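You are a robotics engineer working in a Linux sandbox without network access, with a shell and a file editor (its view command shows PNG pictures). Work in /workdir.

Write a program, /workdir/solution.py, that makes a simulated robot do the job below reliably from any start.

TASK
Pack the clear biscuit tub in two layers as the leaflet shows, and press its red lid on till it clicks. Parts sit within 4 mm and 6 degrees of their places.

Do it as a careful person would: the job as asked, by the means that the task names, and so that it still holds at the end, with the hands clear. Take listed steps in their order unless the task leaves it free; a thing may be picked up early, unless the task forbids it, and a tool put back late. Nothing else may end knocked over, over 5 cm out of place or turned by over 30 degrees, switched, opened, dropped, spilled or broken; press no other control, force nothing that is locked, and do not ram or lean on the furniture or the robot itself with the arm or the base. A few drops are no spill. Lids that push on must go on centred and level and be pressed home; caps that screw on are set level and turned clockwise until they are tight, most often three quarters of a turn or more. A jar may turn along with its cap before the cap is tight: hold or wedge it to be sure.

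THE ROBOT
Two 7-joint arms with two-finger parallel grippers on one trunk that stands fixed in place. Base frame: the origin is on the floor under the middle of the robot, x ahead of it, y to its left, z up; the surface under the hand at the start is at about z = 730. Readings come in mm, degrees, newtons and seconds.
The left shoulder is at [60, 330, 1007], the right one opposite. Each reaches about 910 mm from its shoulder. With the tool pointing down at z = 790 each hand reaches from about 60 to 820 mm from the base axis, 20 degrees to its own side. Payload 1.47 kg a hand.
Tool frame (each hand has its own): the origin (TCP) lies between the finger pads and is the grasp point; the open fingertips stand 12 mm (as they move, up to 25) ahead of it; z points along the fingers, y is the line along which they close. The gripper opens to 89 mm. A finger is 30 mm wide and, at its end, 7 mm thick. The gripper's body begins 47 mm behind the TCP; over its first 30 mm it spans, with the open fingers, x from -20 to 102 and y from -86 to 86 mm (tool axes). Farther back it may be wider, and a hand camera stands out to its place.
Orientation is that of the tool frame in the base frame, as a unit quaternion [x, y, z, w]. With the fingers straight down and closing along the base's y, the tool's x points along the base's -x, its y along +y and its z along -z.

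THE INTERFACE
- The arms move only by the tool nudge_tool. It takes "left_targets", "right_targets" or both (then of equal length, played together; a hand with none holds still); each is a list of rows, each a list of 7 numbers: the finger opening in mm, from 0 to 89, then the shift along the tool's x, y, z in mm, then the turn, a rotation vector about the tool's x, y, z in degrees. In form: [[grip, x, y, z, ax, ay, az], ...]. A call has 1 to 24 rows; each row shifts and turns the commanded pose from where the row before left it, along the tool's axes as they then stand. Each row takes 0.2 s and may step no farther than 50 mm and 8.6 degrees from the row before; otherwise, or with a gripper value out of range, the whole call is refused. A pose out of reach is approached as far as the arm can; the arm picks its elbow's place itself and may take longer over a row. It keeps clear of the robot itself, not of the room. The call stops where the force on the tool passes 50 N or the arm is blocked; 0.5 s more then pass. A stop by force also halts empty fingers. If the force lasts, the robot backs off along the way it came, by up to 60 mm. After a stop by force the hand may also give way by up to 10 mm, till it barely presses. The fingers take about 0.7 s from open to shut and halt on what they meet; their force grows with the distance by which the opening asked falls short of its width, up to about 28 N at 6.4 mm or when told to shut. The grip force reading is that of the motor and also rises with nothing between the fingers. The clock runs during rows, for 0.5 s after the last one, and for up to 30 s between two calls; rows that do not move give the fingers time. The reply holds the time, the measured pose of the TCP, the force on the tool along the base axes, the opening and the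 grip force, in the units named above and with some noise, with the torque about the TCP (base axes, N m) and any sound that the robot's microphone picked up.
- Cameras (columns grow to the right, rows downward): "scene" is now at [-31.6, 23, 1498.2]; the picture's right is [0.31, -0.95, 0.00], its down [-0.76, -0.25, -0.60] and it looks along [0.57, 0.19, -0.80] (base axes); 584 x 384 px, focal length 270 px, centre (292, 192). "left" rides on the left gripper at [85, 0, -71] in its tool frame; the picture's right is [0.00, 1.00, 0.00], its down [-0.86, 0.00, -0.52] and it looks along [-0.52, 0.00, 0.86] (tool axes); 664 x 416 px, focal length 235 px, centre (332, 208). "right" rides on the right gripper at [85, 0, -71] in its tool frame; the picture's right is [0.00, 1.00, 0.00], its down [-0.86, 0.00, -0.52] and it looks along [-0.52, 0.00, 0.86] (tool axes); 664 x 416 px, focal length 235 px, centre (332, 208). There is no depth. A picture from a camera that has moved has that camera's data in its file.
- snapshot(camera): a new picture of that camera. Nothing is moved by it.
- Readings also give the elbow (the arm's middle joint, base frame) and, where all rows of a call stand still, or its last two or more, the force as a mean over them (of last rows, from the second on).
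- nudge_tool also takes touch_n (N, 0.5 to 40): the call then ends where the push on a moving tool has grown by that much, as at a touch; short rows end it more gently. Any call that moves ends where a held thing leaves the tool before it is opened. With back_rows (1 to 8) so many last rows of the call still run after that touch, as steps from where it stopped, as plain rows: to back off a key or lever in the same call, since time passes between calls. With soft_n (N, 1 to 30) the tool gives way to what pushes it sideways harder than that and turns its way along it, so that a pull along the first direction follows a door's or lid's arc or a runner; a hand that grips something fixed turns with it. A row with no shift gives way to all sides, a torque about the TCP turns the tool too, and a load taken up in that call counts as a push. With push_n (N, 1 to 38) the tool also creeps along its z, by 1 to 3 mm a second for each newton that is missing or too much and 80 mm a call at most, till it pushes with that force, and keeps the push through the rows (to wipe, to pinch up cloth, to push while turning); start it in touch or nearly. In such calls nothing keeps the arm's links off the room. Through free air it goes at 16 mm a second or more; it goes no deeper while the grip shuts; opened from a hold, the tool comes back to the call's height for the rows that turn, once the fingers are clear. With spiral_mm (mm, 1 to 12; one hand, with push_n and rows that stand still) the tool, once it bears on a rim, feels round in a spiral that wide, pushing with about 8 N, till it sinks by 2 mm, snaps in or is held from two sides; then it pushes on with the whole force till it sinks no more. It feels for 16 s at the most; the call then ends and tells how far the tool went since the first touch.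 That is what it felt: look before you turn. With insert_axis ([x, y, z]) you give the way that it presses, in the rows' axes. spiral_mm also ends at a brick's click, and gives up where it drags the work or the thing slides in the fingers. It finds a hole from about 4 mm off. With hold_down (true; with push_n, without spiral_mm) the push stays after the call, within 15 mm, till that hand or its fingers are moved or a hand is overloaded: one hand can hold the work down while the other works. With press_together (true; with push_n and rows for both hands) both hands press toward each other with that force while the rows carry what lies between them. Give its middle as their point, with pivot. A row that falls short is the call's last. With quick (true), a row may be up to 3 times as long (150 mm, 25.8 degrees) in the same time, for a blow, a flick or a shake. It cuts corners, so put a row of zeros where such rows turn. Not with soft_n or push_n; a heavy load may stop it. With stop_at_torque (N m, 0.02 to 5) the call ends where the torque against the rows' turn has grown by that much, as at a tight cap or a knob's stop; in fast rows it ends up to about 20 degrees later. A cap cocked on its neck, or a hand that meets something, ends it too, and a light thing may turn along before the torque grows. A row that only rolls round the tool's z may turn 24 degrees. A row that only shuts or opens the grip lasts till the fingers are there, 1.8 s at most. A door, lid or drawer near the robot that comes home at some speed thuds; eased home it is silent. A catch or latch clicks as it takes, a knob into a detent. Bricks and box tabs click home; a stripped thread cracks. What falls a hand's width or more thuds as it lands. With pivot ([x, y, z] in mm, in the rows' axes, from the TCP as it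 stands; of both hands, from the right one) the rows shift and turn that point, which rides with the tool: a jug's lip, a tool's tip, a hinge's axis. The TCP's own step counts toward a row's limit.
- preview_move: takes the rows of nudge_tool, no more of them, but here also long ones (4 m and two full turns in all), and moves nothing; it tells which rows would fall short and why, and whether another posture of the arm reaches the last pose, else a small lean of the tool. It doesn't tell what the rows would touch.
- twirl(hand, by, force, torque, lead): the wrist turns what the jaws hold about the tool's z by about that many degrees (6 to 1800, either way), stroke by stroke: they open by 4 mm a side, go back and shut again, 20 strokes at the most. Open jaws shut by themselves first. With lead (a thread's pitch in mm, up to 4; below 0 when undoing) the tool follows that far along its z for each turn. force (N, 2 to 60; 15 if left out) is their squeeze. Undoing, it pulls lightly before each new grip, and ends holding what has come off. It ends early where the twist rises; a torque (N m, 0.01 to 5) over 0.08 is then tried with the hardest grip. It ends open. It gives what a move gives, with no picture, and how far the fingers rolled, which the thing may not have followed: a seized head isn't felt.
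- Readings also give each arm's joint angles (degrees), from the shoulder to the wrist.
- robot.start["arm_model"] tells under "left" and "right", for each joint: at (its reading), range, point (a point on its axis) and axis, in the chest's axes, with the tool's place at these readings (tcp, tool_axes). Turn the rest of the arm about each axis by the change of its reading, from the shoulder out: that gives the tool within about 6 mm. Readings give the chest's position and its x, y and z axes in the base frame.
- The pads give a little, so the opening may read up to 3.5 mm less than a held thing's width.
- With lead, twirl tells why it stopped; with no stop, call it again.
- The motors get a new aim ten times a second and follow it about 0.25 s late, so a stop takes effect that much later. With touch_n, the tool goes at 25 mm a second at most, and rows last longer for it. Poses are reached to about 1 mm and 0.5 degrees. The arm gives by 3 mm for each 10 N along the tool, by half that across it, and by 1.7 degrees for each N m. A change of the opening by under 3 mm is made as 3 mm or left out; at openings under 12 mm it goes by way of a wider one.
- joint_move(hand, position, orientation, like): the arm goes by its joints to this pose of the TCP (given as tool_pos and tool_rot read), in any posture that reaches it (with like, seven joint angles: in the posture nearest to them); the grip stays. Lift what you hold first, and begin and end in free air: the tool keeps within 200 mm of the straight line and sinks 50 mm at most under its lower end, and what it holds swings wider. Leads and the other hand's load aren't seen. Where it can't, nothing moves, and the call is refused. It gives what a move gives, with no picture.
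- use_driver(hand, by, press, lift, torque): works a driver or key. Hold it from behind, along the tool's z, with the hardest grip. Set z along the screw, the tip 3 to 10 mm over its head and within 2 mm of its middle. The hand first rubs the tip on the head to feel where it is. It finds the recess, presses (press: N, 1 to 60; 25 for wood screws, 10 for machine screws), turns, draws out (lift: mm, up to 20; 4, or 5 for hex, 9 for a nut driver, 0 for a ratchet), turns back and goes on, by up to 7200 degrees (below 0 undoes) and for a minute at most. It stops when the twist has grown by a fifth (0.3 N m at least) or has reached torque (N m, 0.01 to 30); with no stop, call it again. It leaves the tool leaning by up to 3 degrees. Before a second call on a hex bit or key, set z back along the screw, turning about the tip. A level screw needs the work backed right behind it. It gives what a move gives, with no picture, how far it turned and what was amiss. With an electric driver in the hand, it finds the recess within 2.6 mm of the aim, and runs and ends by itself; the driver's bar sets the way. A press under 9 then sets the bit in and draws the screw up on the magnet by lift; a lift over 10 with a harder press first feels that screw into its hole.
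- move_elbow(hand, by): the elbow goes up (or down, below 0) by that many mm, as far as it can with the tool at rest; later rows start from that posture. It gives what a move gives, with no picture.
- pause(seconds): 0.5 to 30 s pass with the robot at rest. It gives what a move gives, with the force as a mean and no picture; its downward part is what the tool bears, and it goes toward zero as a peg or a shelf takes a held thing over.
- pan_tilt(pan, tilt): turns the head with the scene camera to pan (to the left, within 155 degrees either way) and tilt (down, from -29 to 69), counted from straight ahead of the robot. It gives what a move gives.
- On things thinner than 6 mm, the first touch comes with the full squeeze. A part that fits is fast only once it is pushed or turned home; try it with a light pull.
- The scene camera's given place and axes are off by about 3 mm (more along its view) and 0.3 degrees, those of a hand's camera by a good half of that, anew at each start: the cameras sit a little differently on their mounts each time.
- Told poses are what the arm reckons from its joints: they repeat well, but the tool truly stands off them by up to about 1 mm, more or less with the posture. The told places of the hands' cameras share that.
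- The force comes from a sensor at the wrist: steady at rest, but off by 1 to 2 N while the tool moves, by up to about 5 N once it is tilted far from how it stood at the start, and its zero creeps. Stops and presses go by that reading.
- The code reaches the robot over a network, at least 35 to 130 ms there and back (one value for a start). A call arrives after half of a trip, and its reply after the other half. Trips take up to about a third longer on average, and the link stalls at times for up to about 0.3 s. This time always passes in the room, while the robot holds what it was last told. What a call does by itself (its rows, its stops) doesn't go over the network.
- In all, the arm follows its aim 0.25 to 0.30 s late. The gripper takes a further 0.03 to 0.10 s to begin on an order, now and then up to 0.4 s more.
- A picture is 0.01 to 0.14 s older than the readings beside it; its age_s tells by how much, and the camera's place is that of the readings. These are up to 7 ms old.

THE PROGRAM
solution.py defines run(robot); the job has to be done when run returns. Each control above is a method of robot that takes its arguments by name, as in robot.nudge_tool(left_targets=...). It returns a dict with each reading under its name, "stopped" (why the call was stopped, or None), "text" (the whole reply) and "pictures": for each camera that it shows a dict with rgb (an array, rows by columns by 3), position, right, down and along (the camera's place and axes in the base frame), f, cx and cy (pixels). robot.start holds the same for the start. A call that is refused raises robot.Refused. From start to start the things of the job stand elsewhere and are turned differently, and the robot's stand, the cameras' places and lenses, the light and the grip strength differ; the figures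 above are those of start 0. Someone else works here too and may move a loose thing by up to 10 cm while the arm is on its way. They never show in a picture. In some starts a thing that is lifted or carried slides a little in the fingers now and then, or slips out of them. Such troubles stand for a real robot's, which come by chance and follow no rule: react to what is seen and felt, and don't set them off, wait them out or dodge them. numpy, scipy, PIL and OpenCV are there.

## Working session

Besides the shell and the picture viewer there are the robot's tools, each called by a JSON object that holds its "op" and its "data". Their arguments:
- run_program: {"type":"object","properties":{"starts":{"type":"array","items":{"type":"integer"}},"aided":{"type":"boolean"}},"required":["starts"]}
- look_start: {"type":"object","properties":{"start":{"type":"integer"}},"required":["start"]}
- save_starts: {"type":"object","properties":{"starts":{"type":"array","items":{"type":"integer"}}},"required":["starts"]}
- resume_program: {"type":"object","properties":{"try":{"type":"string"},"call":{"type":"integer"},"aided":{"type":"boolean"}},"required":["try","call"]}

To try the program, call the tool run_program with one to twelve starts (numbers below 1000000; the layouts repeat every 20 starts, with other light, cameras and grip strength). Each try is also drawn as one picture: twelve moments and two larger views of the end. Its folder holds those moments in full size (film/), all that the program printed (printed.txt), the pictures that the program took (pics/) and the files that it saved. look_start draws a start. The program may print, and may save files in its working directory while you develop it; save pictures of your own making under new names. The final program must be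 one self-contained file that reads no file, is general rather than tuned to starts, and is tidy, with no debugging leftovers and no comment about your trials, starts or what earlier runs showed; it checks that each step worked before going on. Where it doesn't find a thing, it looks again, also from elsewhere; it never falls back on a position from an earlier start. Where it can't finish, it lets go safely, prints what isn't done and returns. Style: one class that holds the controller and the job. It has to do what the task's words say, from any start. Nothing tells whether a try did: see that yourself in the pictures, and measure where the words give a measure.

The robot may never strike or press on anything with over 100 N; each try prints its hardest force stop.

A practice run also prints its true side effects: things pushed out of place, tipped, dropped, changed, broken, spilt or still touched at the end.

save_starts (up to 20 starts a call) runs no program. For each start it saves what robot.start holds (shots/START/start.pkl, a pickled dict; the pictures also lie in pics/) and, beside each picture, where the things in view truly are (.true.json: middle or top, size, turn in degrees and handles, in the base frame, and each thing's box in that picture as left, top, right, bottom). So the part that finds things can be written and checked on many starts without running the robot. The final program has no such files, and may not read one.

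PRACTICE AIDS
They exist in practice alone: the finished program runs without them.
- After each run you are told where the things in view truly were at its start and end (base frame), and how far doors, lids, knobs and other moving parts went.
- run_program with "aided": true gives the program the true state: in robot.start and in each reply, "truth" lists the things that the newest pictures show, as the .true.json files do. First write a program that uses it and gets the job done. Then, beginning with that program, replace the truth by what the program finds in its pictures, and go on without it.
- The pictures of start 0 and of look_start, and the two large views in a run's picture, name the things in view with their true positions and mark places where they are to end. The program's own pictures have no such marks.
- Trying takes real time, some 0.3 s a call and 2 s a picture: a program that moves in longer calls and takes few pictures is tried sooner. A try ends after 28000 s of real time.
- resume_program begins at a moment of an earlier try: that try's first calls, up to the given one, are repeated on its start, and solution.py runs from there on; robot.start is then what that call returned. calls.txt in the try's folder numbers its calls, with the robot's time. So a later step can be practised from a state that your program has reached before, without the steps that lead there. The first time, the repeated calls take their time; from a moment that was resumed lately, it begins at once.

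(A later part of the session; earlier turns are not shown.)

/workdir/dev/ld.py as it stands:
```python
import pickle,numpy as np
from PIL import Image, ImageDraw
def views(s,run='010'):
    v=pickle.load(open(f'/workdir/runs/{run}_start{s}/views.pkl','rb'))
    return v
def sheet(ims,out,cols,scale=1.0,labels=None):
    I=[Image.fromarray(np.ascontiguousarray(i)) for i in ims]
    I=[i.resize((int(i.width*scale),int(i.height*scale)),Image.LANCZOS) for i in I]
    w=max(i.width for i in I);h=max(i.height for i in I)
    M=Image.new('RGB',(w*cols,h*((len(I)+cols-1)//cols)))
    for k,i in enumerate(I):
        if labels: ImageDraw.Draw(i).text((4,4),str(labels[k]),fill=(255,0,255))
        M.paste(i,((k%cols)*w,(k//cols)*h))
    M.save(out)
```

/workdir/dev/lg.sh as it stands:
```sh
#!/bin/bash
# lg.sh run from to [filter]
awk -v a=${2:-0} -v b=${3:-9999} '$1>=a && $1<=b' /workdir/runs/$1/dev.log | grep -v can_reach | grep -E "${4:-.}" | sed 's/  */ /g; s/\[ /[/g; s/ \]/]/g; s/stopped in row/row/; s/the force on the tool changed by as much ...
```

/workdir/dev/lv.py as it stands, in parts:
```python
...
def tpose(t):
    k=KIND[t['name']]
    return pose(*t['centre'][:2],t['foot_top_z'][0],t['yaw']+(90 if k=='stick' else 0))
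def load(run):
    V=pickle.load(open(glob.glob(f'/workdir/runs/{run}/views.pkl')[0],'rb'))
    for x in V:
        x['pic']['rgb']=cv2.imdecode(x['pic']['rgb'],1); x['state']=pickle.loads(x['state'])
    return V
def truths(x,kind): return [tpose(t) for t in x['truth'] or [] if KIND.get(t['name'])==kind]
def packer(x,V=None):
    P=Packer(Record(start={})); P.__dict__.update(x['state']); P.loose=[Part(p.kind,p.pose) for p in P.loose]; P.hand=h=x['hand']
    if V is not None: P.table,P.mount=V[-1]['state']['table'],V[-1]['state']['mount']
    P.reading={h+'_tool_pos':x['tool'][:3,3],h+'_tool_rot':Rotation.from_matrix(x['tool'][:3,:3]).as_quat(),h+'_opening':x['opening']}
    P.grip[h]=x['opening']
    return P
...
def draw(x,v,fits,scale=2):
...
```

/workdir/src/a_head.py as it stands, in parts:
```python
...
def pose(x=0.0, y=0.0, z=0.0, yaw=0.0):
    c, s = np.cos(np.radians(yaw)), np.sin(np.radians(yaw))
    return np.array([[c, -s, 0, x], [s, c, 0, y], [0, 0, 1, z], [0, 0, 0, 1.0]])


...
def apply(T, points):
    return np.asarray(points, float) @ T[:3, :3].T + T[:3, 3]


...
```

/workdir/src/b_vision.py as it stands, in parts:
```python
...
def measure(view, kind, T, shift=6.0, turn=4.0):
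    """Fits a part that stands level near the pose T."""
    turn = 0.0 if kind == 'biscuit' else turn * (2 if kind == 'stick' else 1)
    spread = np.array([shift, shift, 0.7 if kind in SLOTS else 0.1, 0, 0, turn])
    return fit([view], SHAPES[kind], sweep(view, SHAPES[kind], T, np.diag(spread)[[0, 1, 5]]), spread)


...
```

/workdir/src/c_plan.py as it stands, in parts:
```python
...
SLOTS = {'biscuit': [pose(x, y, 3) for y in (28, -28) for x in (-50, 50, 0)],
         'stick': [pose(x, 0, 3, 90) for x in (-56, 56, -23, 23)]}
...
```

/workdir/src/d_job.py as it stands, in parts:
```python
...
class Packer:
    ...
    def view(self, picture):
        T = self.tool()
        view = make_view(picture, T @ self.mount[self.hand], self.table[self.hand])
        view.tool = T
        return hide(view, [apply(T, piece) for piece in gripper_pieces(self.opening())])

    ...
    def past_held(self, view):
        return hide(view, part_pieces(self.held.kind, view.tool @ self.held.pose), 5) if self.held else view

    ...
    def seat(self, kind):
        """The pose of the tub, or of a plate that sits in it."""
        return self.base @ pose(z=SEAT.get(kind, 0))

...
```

{"op": "run_program", "data": {"starts": [12,14,15,17,18,0,3,8], "aided": true}}

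```text
start 12: the program ran to its end; ended at 429 s after 287 calls; force stops 0; side effects: none; picture: runs/023_start12/film.png
truly, at the start (base frame, mm): biscuit tub middle [734.0, 189.0, 761.0], turned -80.0 degrees; well insert middle [578.0, 434.0, 744.0], turned 107.0 degrees; ribbed insert middle [730.0, 403.0, 741.0], turned -95.0 degrees; pineapple biscuit middle [624.0, -27.0, 745.0], turned 92.0 degrees; pineapple biscuit middle [627.0, -86.0, 745.0], turned 132.0 degrees; pineapple biscuit middle [629.0, -145.0, 745.0], turned 172.0 degrees; pineapple biscuit middle [566.0, -29.0, 745.0], turned -148.0 degrees; pineapple biscuit middle [568.0, -88.0, 745.0], turned -108.0 degrees; pineapple biscuit middle [570.0, -147.0, 745.0], turned -68.0 degrees; cheese stick middle [576.0, 223.0, 741.0], turned -85.0 degrees; cheese stick middle [576.0, 176.0, 741.0], turned -94.0 degrees; cheese stick middle [576.0, 129.0, 741.0], turned -87.0 degrees; cheese stick middle [577.0, 82.0, 741.0], turned -96.0 degrees; tub lid middle [752.0, -44.0, 747.0], turned -93.0 degrees; biscuit sheet middle [597.0, -87.0, 734.0], turned -88.0 degrees; cheese stick sheet middle [576.0, 152.0, 734.0], turned -90.0 degrees
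truly, at the end (base frame, mm): biscuit tub middle [735.0, 188.0, 761.0], turned -80.0 degrees; well insert middle [735.0, 188.0, 748.0], turned 99.0 degrees; ribbed insert middle [736.0, 188.0, 774.0], turned 100.0 degrees; tub lid middle [735.0, 188.0, 803.0], turned -80.0 degrees; measuring cup middle [510.0, 637.0, 750.0], turned -84.0 degrees; chilled dough roll middle [587.0, -545.0, 759.0], turned 90.0 degrees; saucer middle [587.0, -545.0, 736.0], turned 90.0 degrees; measuring cup middle [465.0, 733.0, 750.0], turned -96.0 degrees; six-sided end ring middle [585.0, -430.0, 738.0], turned -90.0 degrees; measuring cup middle [637.0, 635.0, 750.0], turned -90.0 degrees; measuring cup middle [592.0, 732.0, 750.0], turned -102.0 degrees; plunger knob middle [672.0, -430.0, 744.0], turned 90.0 degrees; barrel cap middle [650.0, -335.0, 737.0], turned 90.0 degrees; press stand middle [715.0, -610.0, 749.0], turned -90.0 degrees
T 51 Trouble: the pineapple biscuit isn't where it was.
The tub is packed and its lid has clicked.
calls 287 pics 72 real 520 robot 429.2 click True

start 14: the program ran to its end; ended at 380 s after 236 calls; force stops 0; side effects: none; picture: runs/023_start14/film.png
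truly, at the start (base frame, mm): biscuit tub middle [629.0, -7.0, 761.0], turned -78.0 degrees; well insert middle [494.0, 265.0, 744.0], turned -94.0 degrees; ribbed insert middle [633.0, 225.0, 741.0], turned -88.0 degrees; pineapple biscuit middle [547.0, -155.0, 745.0], turned 88.0 degrees; pineapple biscuit middle [545.0, -214.0, 745.0], turned 128.0 degrees; pineapple biscuit middle [543.0, -273.0, 745.0], turned 168.0 degrees; pineapple biscuit middle [488.0, -154.0, 745.0], turned -152.0 degrees; pineapple biscuit middle [486.0, -213.0, 745.0], turned -112.0 degrees; pineapple biscuit middle [485.0, -272.0, 745.0], turned -72.0 degrees; cheese stick middle [486.0, 70.0, 741.0], turned -86.0 degrees; cheese stick middle [485.0, 23.0, 741.0], turned -95.0 degrees; cheese stick middle [485.0, -24.0, 741.0], turned -88.0 degrees; cheese stick middle [484.0, -71.0, 741.0], turned -97.0 degrees; tub lid middle [660.0, -205.0, 747.0], turned -90.0 degrees; cheese stick sheet middle [485.0, -1.0, 734.0], turned -91.0 degrees; biscuit sheet middle [516.0, -214.0, 734.0], turned -92.0 degrees
truly, at the end (base frame, mm): biscuit tub middle [629.0, -7.0, 761.0], turned -78.0 degrees; well insert middle [631.0, -8.0, 748.0], turned -79.0 degrees; ribbed insert middle [630.0, -7.0, 774.0], turned -78.0 degrees; cheese stick middle [619.0, 47.0, 773.0], turned -78.0 degrees; cheese stick middle [625.0, 15.0, 773.0], turned -78.0 degrees; cheese stick middle [635.0, -30.0, 773.0], turned -79.0 degrees; cheese stick middle [640.0, -63.0, 773.0], turned -78.0 degrees; tub lid middle [630.0, -7.0, 803.0], turned -78.0 degrees; measuring cup middle [409.0, 487.0, 750.0], turned -84.0 degrees; measuring cup middle [365.0, 583.0, 750.0], turned -96.0 degrees; measuring cup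 middle [492.0, 582.0, 750.0], turned -102.0 degrees; six-sided end ring middle [485.0, -580.0, 738.0], turned -90.0 degrees; measuring cup middle [537.0, 485.0, 750.0], turned -90.0 degrees; barrel cap middle [550.0, -485.0, 737.0], turned 90.0 degrees; chilled dough roll middle [487.0, -695.0, 759.0], turned 90.0 degrees; plunger knob middle [572.0, -580.0, 744.0], turned 90.0 degrees
The tub is packed and its lid has clicked.
calls 236 pics 61 real 452 robot 380.0 click True

start 15: the program ran to its end; ended at 372 s after 239 calls; force stops 0; side effects: none; picture: runs/023_start15/film.png
truly, at the start (base frame, mm): biscuit tub middle [575.0, 63.0, 761.0], turned -86.0 degrees; well insert middle [443.0, 260.0, 744.0], turned -100.0 degrees; ribbed insert middle [591.0, 306.0, 741.0], turned -93.0 degrees; pineapple biscuit middle [475.0, -138.0, 745.0], turned 87.0 degrees; pineapple biscuit middle [472.0, -197.0, 745.0], turned 127.0 degrees; pineapple biscuit middle [469.0, -256.0, 745.0], turned 167.0 degrees; pineapple biscuit middle [416.0, -135.0, 745.0], turned -153.0 degrees; pineapple biscuit middle [413.0, -194.0, 745.0], turned -113.0 degrees; pineapple biscuit middle [410.0, -253.0, 745.0], turned -73.0 degrees; cheese stick middle [450.0, 93.0, 741.0], turned -87.0 degrees; cheese stick middle [448.0, 46.0, 741.0], turned -96.0 degrees; cheese stick middle [446.0, -1.0, 741.0], turned -89.0 degrees; cheese stick middle [444.0, -48.0, 741.0], turned -98.0 degrees; tub lid middle [596.0, -145.0, 747.0], turned -92.0 degrees; press barrel middle [600.0, -445.0, 780.0], turned 90.0 degrees; biscuit sheet middle [442.0, -196.0, 734.0], turned -93.0 degrees
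truly, at the end (base frame, mm): biscuit tub middle [575.0, 63.0, 761.0], turned -87.0 degrees; well insert middle [576.0, 62.0, 748.0], turned -86.0 degrees; ribbed insert middle [575.0, 62.0, 774.0], turned -86.0 degrees; cheese stick middle [572.0, 117.0, 773.0], turned -86.0 degrees; cheese stick middle [574.0, 84.0, 773.0], turned -87.0 degrees; cheese stick middle [579.0, 5.0, 773.0], turned -87.0 degrees; cheese stick middle [577.0, 39.0, 773.0], turned -87.0 degrees; tub lid middle [575.0, 63.0, 803.0], turned -86.0 degrees; measuring cup middle [359.0, 537.0, 750.0], turned -84.0 degrees; measuring cup middle [487.0, 535.0, 750.0], turned -90.0 degrees; six-sided end ring middle [435.0, -530.0, 738.0], turned -90.0 degrees; chilled dough roll middle [437.0, -645.0, 759.0], turned 90.0 degrees; measuring cup middle [442.0, 632.0, 750.0], turned -102.0 degrees; measuring cup middle [315.0, 633.0, 750.0], turned -96.0 degrees; plunger knob middle [522.0, -530.0, 744.0], turned 90.0 degrees; barrel cap middle [500.0, -435.0, 737.0], turned 90.0 degrees
The tub is packed and its lid has clicked.
calls 239 pics 61 real 438 robot 372.1 click True

start 17: the program ran to its end; ended at 381 s after 247 calls; force stops 0; side effects: none; picture: runs/023_start17/film.png
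truly, at the start (base frame, mm): biscuit tub middle [627.0, 125.0, 761.0], turned -75.0 degrees; well insert middle [513.0, 341.0, 744.0], turned -94.0 degrees; ribbed insert middle [652.0, 344.0, 741.0], turned -87.0 degrees; pineapple biscuit middle [532.0, -85.0, 745.0], turned 91.0 degrees; pineapple biscuit middle [533.0, -144.0, 745.0], turned 131.0 degrees; pineapple biscuit middle [534.0, -203.0, 745.0], turned 171.0 degrees; pineapple biscuit middle [473.0, -86.0, 745.0], turned -149.0 degrees; pineapple biscuit middle [474.0, -145.0, 745.0], turned -109.0 degrees; pineapple biscuit middle [476.0, -204.0, 745.0], turned -69.0 degrees; cheese stick middle [476.0, 206.0, 741.0], turned -88.0 degrees; cheese stick middle [473.0, 159.0, 741.0], turned -97.0 degrees; cheese stick middle [471.0, 112.0, 741.0], turned -90.0 degrees; cheese stick middle [468.0, 65.0, 741.0], turned -99.0 degrees; tub lid middle [660.0, -105.0, 747.0], turned -90.0 degrees; cheese stick sheet middle [472.0, 135.0, 734.0], turned -93.0 degrees; biscuit sheet middle [504.0, -145.0, 734.0], turned -89.0 degrees
truly, at the end (base frame, mm): biscuit tub middle [629.0, 125.0, 761.0], turned -75.0 degrees; well insert middle [629.0, 124.0, 748.0], turned -75.0 degrees; ribbed insert middle [629.0, 125.0, 774.0], turned -75.0 degrees; cheese stick middle [616.0, 179.0, 773.0], turned -75.0 degrees; cheese stick middle [624.0, 146.0, 773.0], turned -75.0 degrees; cheese stick middle [636.0, 102.0, 773.0], turned -75.0 degrees; cheese stick middle [644.0, 71.0, 773.0], turned -75.0 degrees; tub lid middle [629.0, 125.0, 803.0], turned -75.0 degrees; measuring cup middle [410.0, 587.0, 750.0], turned -84.0 degrees; chilled dough roll middle [487.0, -595.0, 759.0], turned 90.0 degrees; six-sided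 end ring middle [485.0, -480.0, 738.0], turned -90.0 degrees; saucer middle [487.0, -595.0, 736.0], turned 90.0 degrees; measuring cup middle [537.0, 585.0, 750.0], turned -90.0 degrees; measuring cup middle [365.0, 683.0, 750.0], turned -96.0 degrees; plunger knob middle [572.0, -480.0, 744.0], turned 90.0 degrees; measuring cup middle [492.0, 682.0, 750.0], turned -102.0 degrees
The tub is packed and its lid has clicked.
calls 247 pics 61 real 454 robot 381.2 click True

start 18: the program ran to its end; ended at 383 s after 240 calls; force stops 0; side effects: none; picture: runs/023_start18/film.png
truly, at the start (base frame, mm): biscuit tub middle [595.0, 20.0, 761.0], turned -84.0 degrees; well insert middle [436.0, 247.0, 744.0], turned -171.0 degrees; ribbed insert middle [603.0, 212.0, 741.0], turned -93.0 degrees; pineapple biscuit middle [486.0, -136.0, 745.0], turned 88.0 degrees; pineapple biscuit middle [483.0, -195.0, 745.0], turned 128.0 degrees; pineapple biscuit middle [481.0, -254.0, 745.0], turned 168.0 degrees; pineapple biscuit middle [427.0, -134.0, 745.0], turned -152.0 degrees; pineapple biscuit middle [425.0, -192.0, 745.0], turned -112.0 degrees; pineapple biscuit middle [422.0, -251.0, 745.0], turned -72.0 degrees; cheese stick middle [451.0, 97.0, 741.0], turned -86.0 degrees; cheese stick middle [450.0, 50.0, 741.0], turned -95.0 degrees; cheese stick middle [449.0, 3.0, 741.0], turned -88.0 degrees; cheese stick middle [449.0, -44.0, 741.0], turned -97.0 degrees; tub lid middle [603.0, -227.0, 747.0], turned -93.0 degrees; biscuit sheet middle [454.0, -194.0, 734.0], turned -92.0 degrees; cheese stick sheet middle [450.0, 27.0, 734.0], turned -91.0 degrees
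truly, at the end (base frame, mm): biscuit tub middle [595.0, 18.0, 761.0], turned -85.0 degrees; well insert middle [595.0, 17.0, 748.0], turned -85.0 degrees; ribbed insert middle [595.0, 18.0, 774.0], turned -85.0 degrees; cheese stick middle [591.0, 72.0, 773.0], turned -85.0 degrees; cheese stick middle [593.0, 40.0, 773.0], turned -85.0 degrees; cheese stick middle [598.0, -6.0, 773.0], turned -85.0 degrees; cheese stick middle [601.0, -39.0, 773.0], turned -85.0 degrees; tub lid middle [595.0, 18.0, 803.0], turned -84.0 degrees; measuring cup middle [359.0, 487.0, 750.0], turned -84.0 degrees; measuring cup middle [442.0, 582.0, 750.0], turned -102.0 degrees; measuring cup middle [487.0, 485.0, 750.0], turned -90.0 degrees; six-sided end ring middle [435.0, -580.0, 738.0], turned -90.0 degrees; measuring cup middle [315.0, 583.0, 750.0], turned -96.0 degrees; barrel cap middle [500.0, -485.0, 737.0], turned 90.0 degrees; plunger knob middle [522.0, -580.0, 744.0], turned 90.0 degrees; chilled dough roll middle [437.0, -695.0, 759.0], turned 90.0 degrees
The tub is packed and its lid has clicked.
calls 240 pics 61 real 444 robot 382.5 click True

start 0: the program ran to its end; ended at 478 s after 305 calls; force stops 0; side effects: none; picture: runs/023_start0/film.png
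truly, at the start (base frame, mm): biscuit tub middle [633.0, 88.0, 761.0], turned -94.0 degrees; well insert middle [490.0, 411.0, 744.0], turned 70.0 degrees; ribbed insert middle [660.0, 334.0, 741.0], turned -90.0 degrees; pineapple biscuit middle [545.0, -61.0, 745.0], turned 90.0 degrees; pineapple biscuit middle [546.0, -120.0, 745.0], turned 130.0 degrees; pineapple biscuit middle [546.0, -179.0, 745.0], turned 170.0 degrees; pineapple biscuit middle [487.0, -61.0, 745.0], turned -150.0 degrees; pineapple biscuit middle [487.0, -120.0, 745.0], turned -110.0 degrees; pineapple biscuit middle [487.0, -179.0, 745.0], turned -70.0 degrees; cheese stick middle [496.0, 229.0, 741.0], turned -95.0 degrees; cheese stick middle [488.0, 183.0, 741.0], turned -104.0 degrees; cheese stick middle [480.0, 136.0, 741.0], turned -97.0 degrees; cheese stick middle [472.0, 90.0, 741.0], turned -106.0 degrees; tub lid middle [660.0, -105.0, 747.0], turned -90.0 degrees; cheese stick sheet middle [484.0, 159.0, 734.0], turned -100.0 degrees; biscuit sheet middle [516.0, -120.0, 734.0], turned -90.0 degrees
truly, at the end (base frame, mm): biscuit tub middle [634.0, 88.0, 761.0], turned -94.0 degrees; well insert middle [635.0, 88.0, 748.0], turned 86.0 degrees; ribbed insert middle [634.0, 87.0, 774.0], turned -94.0 degrees; cheese stick middle [632.0, 64.0, 773.0], turned -94.0 degrees; cheese stick middle [638.0, 142.0, 773.0], turned -94.0 degrees; cheese stick middle [636.0, 108.0, 773.0], turned -94.0 degrees; cheese stick middle [630.0, 31.0, 773.0], turned -94.0 degrees; tub lid middle [634.0, 88.0, 803.0], turned -94.0 degrees; measuring cup middle [409.0, 587.0, 750.0], turned -84.0 degrees; chilled dough roll middle [487.0, -595.0, 759.0], turned 90.0 degrees; six-sided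 end ring middle [485.0, -480.0, 738.0], turned -90.0 degrees; measuring cup middle [537.0, 585.0, 750.0], turned -90.0 degrees; saucer middle [487.0, -595.0, 736.0], turned 90.0 degrees; measuring cup middle [365.0, 683.0, 750.0], turned -96.0 degrees; measuring cup middle [492.0, 682.0, 750.0], turned -102.0 degrees; plunger knob middle [572.0, -480.0, 744.0], turned 90.0 degrees
T 49 Trouble: the pineapple biscuit isn't where it was.
The tub is packed and its lid has clicked.
calls 305 pics 68 real 567 robot 477.8 click True

start 3: the program ran to its end; ended at 455 s after 308 calls; force stops 0; side effects: none; picture: runs/023_start3/film.png
truly, at the start (base frame, mm): biscuit tub middle [688.0, 97.0, 761.0], turned -86.0 degrees; well insert middle [541.0, 280.0, 744.0], turned -178.0 degrees; ribbed insert middle [696.0, 288.0, 741.0], turned -90.0 degrees; pineapple biscuit middle [584.0, -87.0, 745.0], turned 89.0 degrees; pineapple biscuit middle [583.0, -146.0, 745.0], turned 129.0 degrees; pineapple biscuit middle [581.0, -205.0, 745.0], turned 169.0 degrees; pineapple biscuit middle [526.0, -86.0, 745.0], turned -151.0 degrees; pineapple biscuit middle [524.0, -145.0, 745.0], turned -111.0 degrees; pineapple biscuit middle [523.0, -204.0, 745.0], turned -71.0 degrees; cheese stick middle [533.0, 154.0, 741.0], turned -86.0 degrees; cheese stick middle [532.0, 107.0, 741.0], turned -95.0 degrees; cheese stick middle [531.0, 60.0, 741.0], turned -88.0 degrees; cheese stick middle [530.0, 13.0, 741.0], turned -97.0 degrees; tub lid middle [704.0, -172.0, 747.0], turned -93.0 degrees; biscuit sheet middle [553.0, -145.0, 734.0], turned -91.0 degrees; cheese stick sheet middle [532.0, 83.0, 734.0], turned -91.0 degrees
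truly, at the end (base frame, mm): biscuit tub middle [688.0, 97.0, 761.0], turned -87.0 degrees; well insert middle [689.0, 97.0, 748.0], turned -87.0 degrees; ribbed insert middle [689.0, 96.0, 774.0], turned -87.0 degrees; cheese stick middle [687.0, 150.0, 773.0], turned -86.0 degrees; cheese stick middle [688.0, 117.0, 773.0], turned -87.0 degrees; cheese stick middle [692.0, 39.0, 773.0], turned -87.0 degrees; cheese stick middle [691.0, 71.0, 773.0], turned -87.0 degrees; tub lid middle [688.0, 97.0, 803.0], turned -87.0 degrees; measuring cup middle [459.0, 537.0, 750.0], turned -84.0 degrees; measuring cup middle [415.0, 633.0, 750.0], turned -96.0 degrees; six-sided end ring middle [535.0, -530.0, 738.0], turned -90.0 degrees; chilled dough roll middle [537.0, -645.0, 759.0], turned 90.0 degrees; measuring cup middle [587.0, 535.0, 750.0], turned -90.0 degrees; measuring cup middle [542.0, 632.0, 750.0], turned -102.0 degrees; saucer middle [537.0, -645.0, 736.0], turned 90.0 degrees; plunger knob middle [622.0, -530.0, 744.0], turned 90.0 degrees
T 219 Trouble: the cheese stick catches above its place.
The tub is packed and its lid has clicked.
calls 308 pics 68 real 562 robot 454.9 click True

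start 8: the program ran to its end; ended at 401 s after 250 calls; force stops 0; side effects: none; picture: runs/023_start8/film.png
truly, at the start (base frame, mm): biscuit tub middle [608.0, 157.0, 761.0], turned -91.0 degrees; well insert middle [450.0, 358.0, 744.0], turned -82.0 degrees; ribbed insert middle [603.0, 437.0, 741.0], turned 76.0 degrees; pineapple biscuit middle [488.0, -75.0, 745.0], turned 84.0 degrees; pineapple biscuit middle [482.0, -134.0, 745.0], turned 124.0 degrees; pineapple biscuit middle [477.0, -193.0, 745.0], turned 164.0 degrees; pineapple biscuit middle [430.0, -70.0, 745.0], turned -156.0 degrees; pineapple biscuit middle [424.0, -128.0, 745.0], turned -116.0 degrees; pineapple biscuit middle [418.0, -187.0, 745.0], turned -76.0 degrees; cheese stick middle [458.0, 184.0, 741.0], turned -99.0 degrees; cheese stick middle [447.0, 139.0, 741.0], turned -108.0 degrees; cheese stick middle [436.0, 93.0, 741.0], turned -101.0 degrees; cheese stick middle [424.0, 47.0, 741.0], turned -110.0 degrees; tub lid middle [610.0, -105.0, 747.0], turned -90.0 degrees; biscuit sheet middle [453.0, -131.0, 734.0], turned -96.0 degrees; barrel cap middle [500.0, -385.0, 737.0], turned 90.0 degrees
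truly, at the end (base frame, mm): biscuit tub middle [609.0, 157.0, 761.0], turned -91.0 degrees; well insert middle [610.0, 156.0, 748.0], turned -91.0 degrees; ribbed insert middle [610.0, 158.0, 774.0], turned -91.0 degrees; tub lid middle [609.0, 157.0, 803.0], turned -91.0 degrees; chilled dough roll middle [437.0, -595.0, 759.0], turned 90.0 degrees; measuring cup middle [359.0, 587.0, 750.0], turned -84.0 degrees; six-sided end ring middle [435.0, -480.0, 738.0], turned -90.0 degrees; measuring cup middle [487.0, 585.0, 750.0], turned -90.0 degrees; saucer middle [437.0, -595.0, 736.0], turned 90.0 degrees; plunger knob middle [522.0, -480.0, 744.0], turned 90.0 degrees; measuring cup middle [442.0, 682.0, 750.0], turned -102.0 degrees; measuring cup middle [315.0, 683.0, 750.0], turned -96.0 degrees; barrel cap middle [500.0, -385.0, 737.0], turned 90.0 degrees; press barrel middle [600.0, -395.0, 780.0], turned 90.0 degrees; plunger middle [600.0, -480.0, 776.0], turned 90.0 degrees; measuring cup middle [563.0, 690.0, 750.0], turned -78.0 degrees
The tub is packed and its lid has clicked.
calls 250 pics 61 real 471 robot 400.8 click True
```

```bash
cd /workdir && cat > dev/rep.py <<'E'
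# compact report of aided runs: last-seen truth of biscuits/sticks relative to their slots, retries
exec(open('/workdir/dev/lv.py').read().split("if __name__")[0])
import re
for run in sorted(sum((glob.glob('/workdir/runs/'+a) for a in sys.argv[1:]),[])):
    run=run.split('/')[-1]; V=load(run); out=[]
    for kind,under,name in (('biscuit','wells','pineapple biscuit'),('stick','ribs','cheese stick')):
        X=[x for x in V if 'inspect' in x['where'] and len(x['state']['filled'][under]) and x['truth'] and (kind=='stick' or not x['state']['filled']['ribs'])]
        if not X: continue
        x=X[-1]; R=truths(x,under)[0]; o=[]
        for t in x['truth']:
            if t['name']==name:
                l=apply(np.linalg.inv(R),tpose(t)[:3,3]); d=min(np.linalg.norm(l[:2]-s[:2,3]) for s in SLOTS[kind]); o.append('%.1f%s'%(d,'' if t['tilt']<2 else '/T%d'%t['tilt']))
        out.append(kind[0]+': '+' '.join(o))
    print(run,' | '.join(out))
E
python3 dev/rep.py '023_*'; for s in 0 3 12 17 8; do echo "-- $s"; awk '/choose_plan == stick/{p=1} /choose_plan == lid/{p=0} p' runs/023_start$s/dev.log | grep -E '^[0-9]+ (lower|TROUBLE|choose_plan)' | awk '{ if($2=="lower") printf "%s ",$4; else if ($2=="TROUBLE") printf "TROUBLE "; else printf "\n%s: ",$1 }'; echo; done
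```

```text
023_start0 b: 0.4 2.6 1.1 0.9 1.7 1.0 | s: 0.4 0.9 2.0 0.2
023_start12 b: 1.8 0.8 3.3 1.1 1.1 0.5 | s: 1.4 1.9 1.9 1.7
023_start14 b: 2.0 0.3 1.0 0.6 1.1 0.8 | s: 1.8 0.5 0.5 2.0
023_start15 b: 1.0 1.1 1.3 0.4 1.4 0.1 | s: 0.9 1.0 1.5 0.8
023_start17 b: 1.2 2.2 1.5 1.0 1.0 0.8 | s: 0.5 0.2 1.3 1.2
023_start18 b: 1.3 0.7 0.9 0.5 0.4 0.6 | s: 2.0 0.9 1.1 1.7
023_start3 b: 0.5 1.0 1.9 1.2 1.2 1.0 | s: 1.3 0.6 0.2 1.1
023_start8 b: 2.6 1.5 0.5 3.2 2.7 0.5 | s: 1.4 1.4 1.2 1.1
-- 0

161: -0.3 0.0 0.2 
179: 0.7 -0.1 2.1 6.3 2.2 6.7 6.3 2.1 
221: 0.2 -0.2 -0.1 
241: -0.0 0.4 4.1 4.2 0.0 
-- 3

138: 0.4 0.3 -0.2 
155: 0.4 0.3 -0.1 
171: 0.4 -0.2 3.8 3.9 3.9 3.9 3.9 0.6 3.8 3.8 4.0 3.9 3.9 TROUBLE 0.1 
226: -0.6 0.4 -0.3 
245: 0.1 0.2 -0.3 
-- 12

160: -0.2 0.2 -0.3 
180: -0.1 -0.6 0.3 
205: -0.4 0.4 -0.1 
219: 0.6 0.5 -0.6 
-- 17

143: -0.0 -0.5 -0.1 
158: -0.2 0.4 5.4 5.7 1.2 
184: -0.7 -0.4 0.0 
200: -0.1 -0.3 0.2 
-- 8

150: 0.2 0.6 -0.3 
166: 0.3 0.2 4.1 4.1 -0.1 
192: -0.2 -0.1 -0.3 
208: -0.2 -0.4 1.1 
```

```bash
cd /workdir && dev/lg.sh 023_start3 171 226 '==|lower|see_held|fit stick 1|fit ribs|TROUBLE|set_grip' | head -40; echo; dev/lg.sh 023_start8 166 190 '==|lower|see_held|fit stick 1|fit ribs'; echo;  dev/lg.sh 023_start0 179 262 '==|lower|see_held|fit stick 1|fit ribs'
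```

```text
171 choose_plan == stick [533.4 108.7 733.9] left w58 take [84.7 0. 0.] put [93.4 -0. 0.] cost 0.9 q [-1 57 40 66 -27 62 -52]
173 fit stick 1 [531.2 107.1 734.4] y174.7 t0.0 sh 0.93/0.92 vis 1.00 dbt 0.33 ERR [-0.8 0.1 0.4] -0.3 tilt 0
175 fit stick 1 [531.4 107. 734.5] y174.7 t0.0 sh 0.85/0.83 vis 1.00 dbt 0.35 ERR [-0.6 -0. 0.5] -0.3 tilt 0
178 lower h 0.4 xy [-0.3 -0.] F [-0.2, -0.2, 0.3] M [0.01, -0.03, 0.0]
179 set_grip 53.5 -> 57.9 13.0
181 fit stick 1 [686.8 120.8 805.2] y3.4 t0.1 sh 1.00/0.13 vis 0.77 dbt 0.43 ERR [-0.2 0.8 -0.8] -0.6 tilt 0
181 see_held [0.1 0. 28.]
181 fit ribs 1 [688.6 93. 762.9] y-86.7 t0.0 sh 0.92/0.91 vis 0.68 dbt 0.08 ERR [-0.4 -5. -0.1] 0.3 tilt 0
183 lower h -0.2 xy [0.2 0.1] F [0.1, -0.4, 0.4] M [0.06, 0.02, 0.0]
185 lower h 3.8 xy [0.5 0.] F [0.0, -0.7, 0.2] M [0.11, -0.01, 0.01]
189 lower h 3.9 xy [0.2 -0.5] F [0.1, -0.5, 0.4] M [0.06, -0.04, 0.0]
192 lower h 3.9 xy [0.7 -0.5] F [-0.2, -0.2, 0.3] M [0.04, -0.05, 0.01]
197 lower h 3.9 xy [0.7 -0.1] F [0.1, -0.1, 0.0] M [-0.01, -0.03, 0.0]
200 lower h 3.9 xy [0. -0.2] F [0.0, -0.5, 0.4] M [0.04, -0.01, 0.01]
202 fit stick 1 [687.5 115.9 805.6] y3.5 t0.1 sh 1.00/0.14 vis 0.77 dbt 0.43 ERR [-0.5 -0.1 -0.4] -0.5 tilt 0
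202 see_held [0.1 0. 28.]
202 fit ribs 1 [688.8 88.4 762.9] y-86.8 t0.0 sh 0.90/0.88 vis 0.68 dbt 0.10 ERR [-0.2 -9.6 -0.1] 0.2 tilt 0
204 lower h 0.6 xy [-0.1 0.1] F [0.2, 0.0, -0.4] M [0.0, 0.02, 0.0]
205 lower h 3.8 xy [-0.4 0.2] F [0.1, -0.5, 0.5] M [0.1, 0.01, -0.01]
207 lower h 3.8 xy [0.4 -0.4] F [0.2, -0.4, 0.2] M [0.04, 0.0, 0.01]
212 lower h 4.0 xy [0. -0.3] F [-0.3, -0.1, 0.2] M [0.0, -0.04, 0.0]
217 lower h 3.9 xy [0.7 0.2] F [0.2, -0.3, 0.3] M [0.04, 0.04, 0.01]
219 lower h 3.9 xy [-0.3 -0.2] F [-0.1, -0.4, 0.6] M [0.04, 0.01, 0.0]
219 TROUBLE the cheese stick catches above its place
221 lower h 0.1 xy [0.8 -0.3] F [0.3, 0.1, 0.4] M [-0.02, 0.0, 0.0]
222 set_grip 63.0 -> 63.2 0.0
225 fit ribs 1 [688.2 93.7 762.9] y-86.4 t0.0 sh 0.95/0.93 vis 0.99 dbt 0.12 ERR [-0.8 -0.3 -0.1] -0.4 tilt 0
225 fit stick 1 [685.8 148.7 766.] y4.0 t0.0 sh 0.86/0.83 vis 1.00 dbt 0.37 ERR [-0.2 -0.3 -0.] 0.0 tilt 0
225 fit stick 1 [692. 37.2 766.1] y3.7 t0.0 sh 0.85/0.82 vis 1.00 dbt 0.38 ERR [-1. -0.8 0.1] -0.3 tilt 0
226 choose_plan == stick [533.4 108.7 733.9] left w58 take [84.7 0. 0.] put [93.6 -0. 0.] cost 0.9 q [-4 57 46 64 -39 73 -142]

166 choose_plan == stick [447.7 139.7 733.9] left w58 take [72.4 0. -0.] put [88.9 -0. 0.] cost 0.8 q [-30 38 50 103 -35 55 -56]
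168 fit stick 1 [446.8 140. 734.1] y162.2 t0.0 sh 0.87/0.84 vis 1.00 dbt 0.35 ERR [-0.2 1. 0.1] 0.2 tilt 0
170 fit stick 1 [446.7 139.9 734.1] y162.0 t0.0 sh 0.72/0.66 vis 1.00 dbt 0.40 ERR [-0.3 0.9 0.1] 0.0 tilt 0
171 lower h 0.3 xy [0. 0.3] F [-0.1, -0.1, 0.1] M [0.02, -0.02, -0.01]
174 fit stick 1 [607.3 102.7 805.] y-1.6 t0.4 sh 0.99/0.13 vis 0.76 dbt 0.50 ERR [0.3 1.7 -1.] -0.6 tilt 0
174 see_held [0.2 -0. 27.8]
174 fit ribs 1 [609.6 158.6 763.] y-91.3 t0.0 sh 0.80/0.70 vis 0.60 dbt 0.22 ERR [0.6 0.6 -0.] -0.3 tilt 0
175 lower h 0.2 xy [0.3 -0.5] F [0.4, 0.1, -0.2] M [-0.01, 0.05, 0.0]
180 lower h 4.1 xy [0.3 -0.7] F [-0.1, -0.3, 0.5] M [0.07, -0.02, 0.0]
185 lower h 4.1 xy [0. 0.2] F [0.1, 0.1, 0.6] M [0.0, 0.01, 0.01]
188 lower h -0.1 xy [0.5 0.2] F [0.2, -0.1, 0.2] M [0.02, -0.01, 0.0]

179 choose_plan == stick [472.8 90.2 733.9] left w58 take [74.3 0. -0.] put [86. -0. 0.] cost 0.8 q [-18 46 48 90 -37 61 -55]
181 fit stick 1 [471.6 90.2 734.5] y163.8 t0.0 sh 0.94/0.93 vis 1.00 dbt 0.35 ERR [-0.4 0.2 0.5] -0.2 tilt 0
183 fit stick 1 [471.8 89.9 735.] y163.6 t0.0 sh 0.91/0.89 vis 1.00 dbt 0.34 ERR [-0.2 -0.1 1.] -0.4 tilt 0
185 lower h 0.7 xy [0.3 0.2] F [0.5, 0.3, -0.4] M [-0.02, 0.07, -0.01]
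188 fit stick 1 [630.7 32.6 803.4] y-4.1 t0.2 sh 1.00/0.14 vis 0.77 dbt 0.47 ERR [0.7 0.6 0.4] -0.1 tilt 0
188 see_held [0.1 -0. 28.1]
188 fit ribs 1 [634.3 86.7 763.] y-94.0 t0.0 sh 0.73/0.61 vis 0.61 dbt 0.22 ERR [0.3 -0.3 0.] -0.0 tilt 0
190 lower h -0.1 xy [-0.6 -0.6] F [0.3, 0.3, -0.6] M [-0.03, 0.04, 0.0]
195 lower h 2.1 xy [0.6 -0.3] F [0.4, 0.2, -0.3] M [-0.04, 0.05, 0.0]
200 lower h 6.3 xy [0.1 -0.6] F [0.5, 0.5, -0.1] M [-0.05, 0.06, -0.01]
205 lower h 2.2 xy [-0.4 -0.5] F [0.3, 0.1, 0.1] M [0.0, 0.04, 0.0]
210 lower h 6.7 xy [0.1 0.5] F [0.1, 0.1, -0.1] M [0.0, 0.02, -0.01]
212 lower h 6.3 xy [-0.3 0.8] F [0.3, 0.0, 0.0] M [-0.01, 0.06, 0.0]
217 lower h 2.1 xy [-0.1 -0.7] F [0.3, 0.2, -0.2] M [-0.02, 0.05, -0.01]
220 fit ribs 1 [633.8 85.3 763.] y-93.9 t0.0 sh 0.67/0.47 vis 0.67 dbt 0.15 ERR [-0.2 -1.7 0.] 0.1 tilt 0
220 fit stick 1 [629.7 30.4 766.8] y-4.1 t0.0 sh 1.00/1.00 vis 1.00 dbt 0.34 ERR [-0.3 -0.6 0.8] -0.1 tilt 0
221 choose_plan == stick [480.9 136.2 733.9] left w58 take [83.4 0. -0.] put [86.1 -0. 0.] cost 0.8 q [-2 52 45 78 -37 65 -47]
223 fit stick 1 [479.4 136.3 734.5] y173.2 t0.0 sh 0.95/0.94 vis 1.00 dbt 0.34 ERR [-0.6 0.3 0.5] 0.2 tilt 0
225 fit stick 1 [479.9 135.9 734.8] y172.9 t0.0 sh 0.93/0.91 vis 1.00 dbt 0.34 ERR [-0.1 -0.1 0.8] -0.1 tilt 0
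228 lower h 0.2 xy [0.6 0.2] F [0.4, 0.2, -0.6] M [-0.02, 0.07, -0.01]
231 fit stick 1 [634.7 108.7 805.8] y-4.1 t0.4 sh 1.00/0.14 vis 0.74 dbt 0.49 ERR [-0.3 -0.3 0.8] -0.1 tilt 0
231 see_held [0.3 -0. 27.7]
231 fit ribs 1 [634.1 86.2 763.1] y-93.9 t0.0 sh 1.00/1.00 vis 0.66 dbt 0.08 ERR [0.1 -0.8 0.1] 0.1 tilt 0
232 lower h -0.2 xy [0.6 -0.6] F [0.2, 0.3, -0.5] M [-0.02, 0.03, -0.01]
237 lower h -0.1 xy [1.2 -0.7] F [0.4, 0.3, 0.1] M [-0.02, 0.01, -0.01]
240 fit ribs 1 [634.2 86.2 763.1] y-94.0 t0.0 sh 0.84/0.65 vis 0.79 dbt 0.09 ERR [0.2 -0.8 0.1] 0.0 tilt 0
240 fit stick 1 [636.1 108.9 766.3] y-4.0 t0.0 sh 0.91/0.90 vis 1.00 dbt 0.38 ERR [0.1 0.9 0.3] -0.0 tilt 0
241 choose_plan == stick [497.4 228.4 733.9] left w58 take [85. -0. 0.] put [86. -0. 0.] cost 0.9 q [-12 46 45 87 -35 61 -53]
243 fit stick 1 [495.8 228.8 734.4] y174.7 t0.0 sh 1.00/1.00 vis 1.00 dbt 0.33 ERR [-0.2 -0.2 0.4] -0.3 tilt 0
245 fit stick 1 [496.4 228.9 734.5] y175.0 t0.0 sh 0.90/0.89 vis 1.00 dbt 0.34 ERR [0.4 -0.1 0.5] 0.0 tilt 0
247 lower h -0.0 xy [-0.2 0.1] F [0.0, 0.3, -0.5] M [-0.02, 0.01, -0.02]
250 fit stick 1 [632.8 62.7 804.3] y-4.6 t0.3 sh 0.82/0.14 vis 0.77 dbt 0.48 ERR [-0.2 -0.3 -0.7] -0.6 tilt 0
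250 see_held [0.2 -0. 27.4]
250 fit ribs 1 [634.2 84.9 763.] y-94.1 t0.0 sh 0.77/0.61 vis 0.67 dbt 0.17 ERR [0.2 -2.1 0.] -0.1 tilt 0
251 lower h 0.4 xy [-0.4 0.4] F [0.1, 0.4, -0.4] M [-0.03, 0.02, -0.02]
256 lower h 4.1 xy [0.4 0.2] F [0.1, 0.4, -0.1] M [-0.03, 0.06, -0.02]
261 lower h 4.2 xy [0.2 -0.1] F [0.4, 0.2, -0.2] M [-0.05, 0.05, -0.01]
```

```bash
cd /workdir && cat > dev/t_r.py <<'E'
exec(open('/workdir/dev/lv.py').read().split("if __name__")[0])
ims=[]
for a in sys.argv[1:]:
    run,c=a.split(':'); V=load(run)
    x=[x for x in V if x['call']==int(c)][0]; P=packer(x); v=P.past_held(P.view(x['pic']))
    r=measure(v,'ribs',P.seat('ribs'),4,2); print(r.share,r.pose[:3,3],P.seat('ribs')[:3,3])
    ims.append(draw(x,v,[r],2)[:,400:930])
sheet(ims,'/tmp/m.png',3,1,sys.argv[1:])
E
python3 dev/t_r.py 023_start3:181 023_start0:250 023_start8:174
```

```text
0.9152542372881356 [688.58  92.99 762.93] [688.16  96.66 763.  ]
0.774401697619208 [634.22  84.91 763.04] [634.24  86.18 763.  ]
0.8003523327055432 [609.6  158.59 763.  ] [608.94 158.65 763.  ]
```

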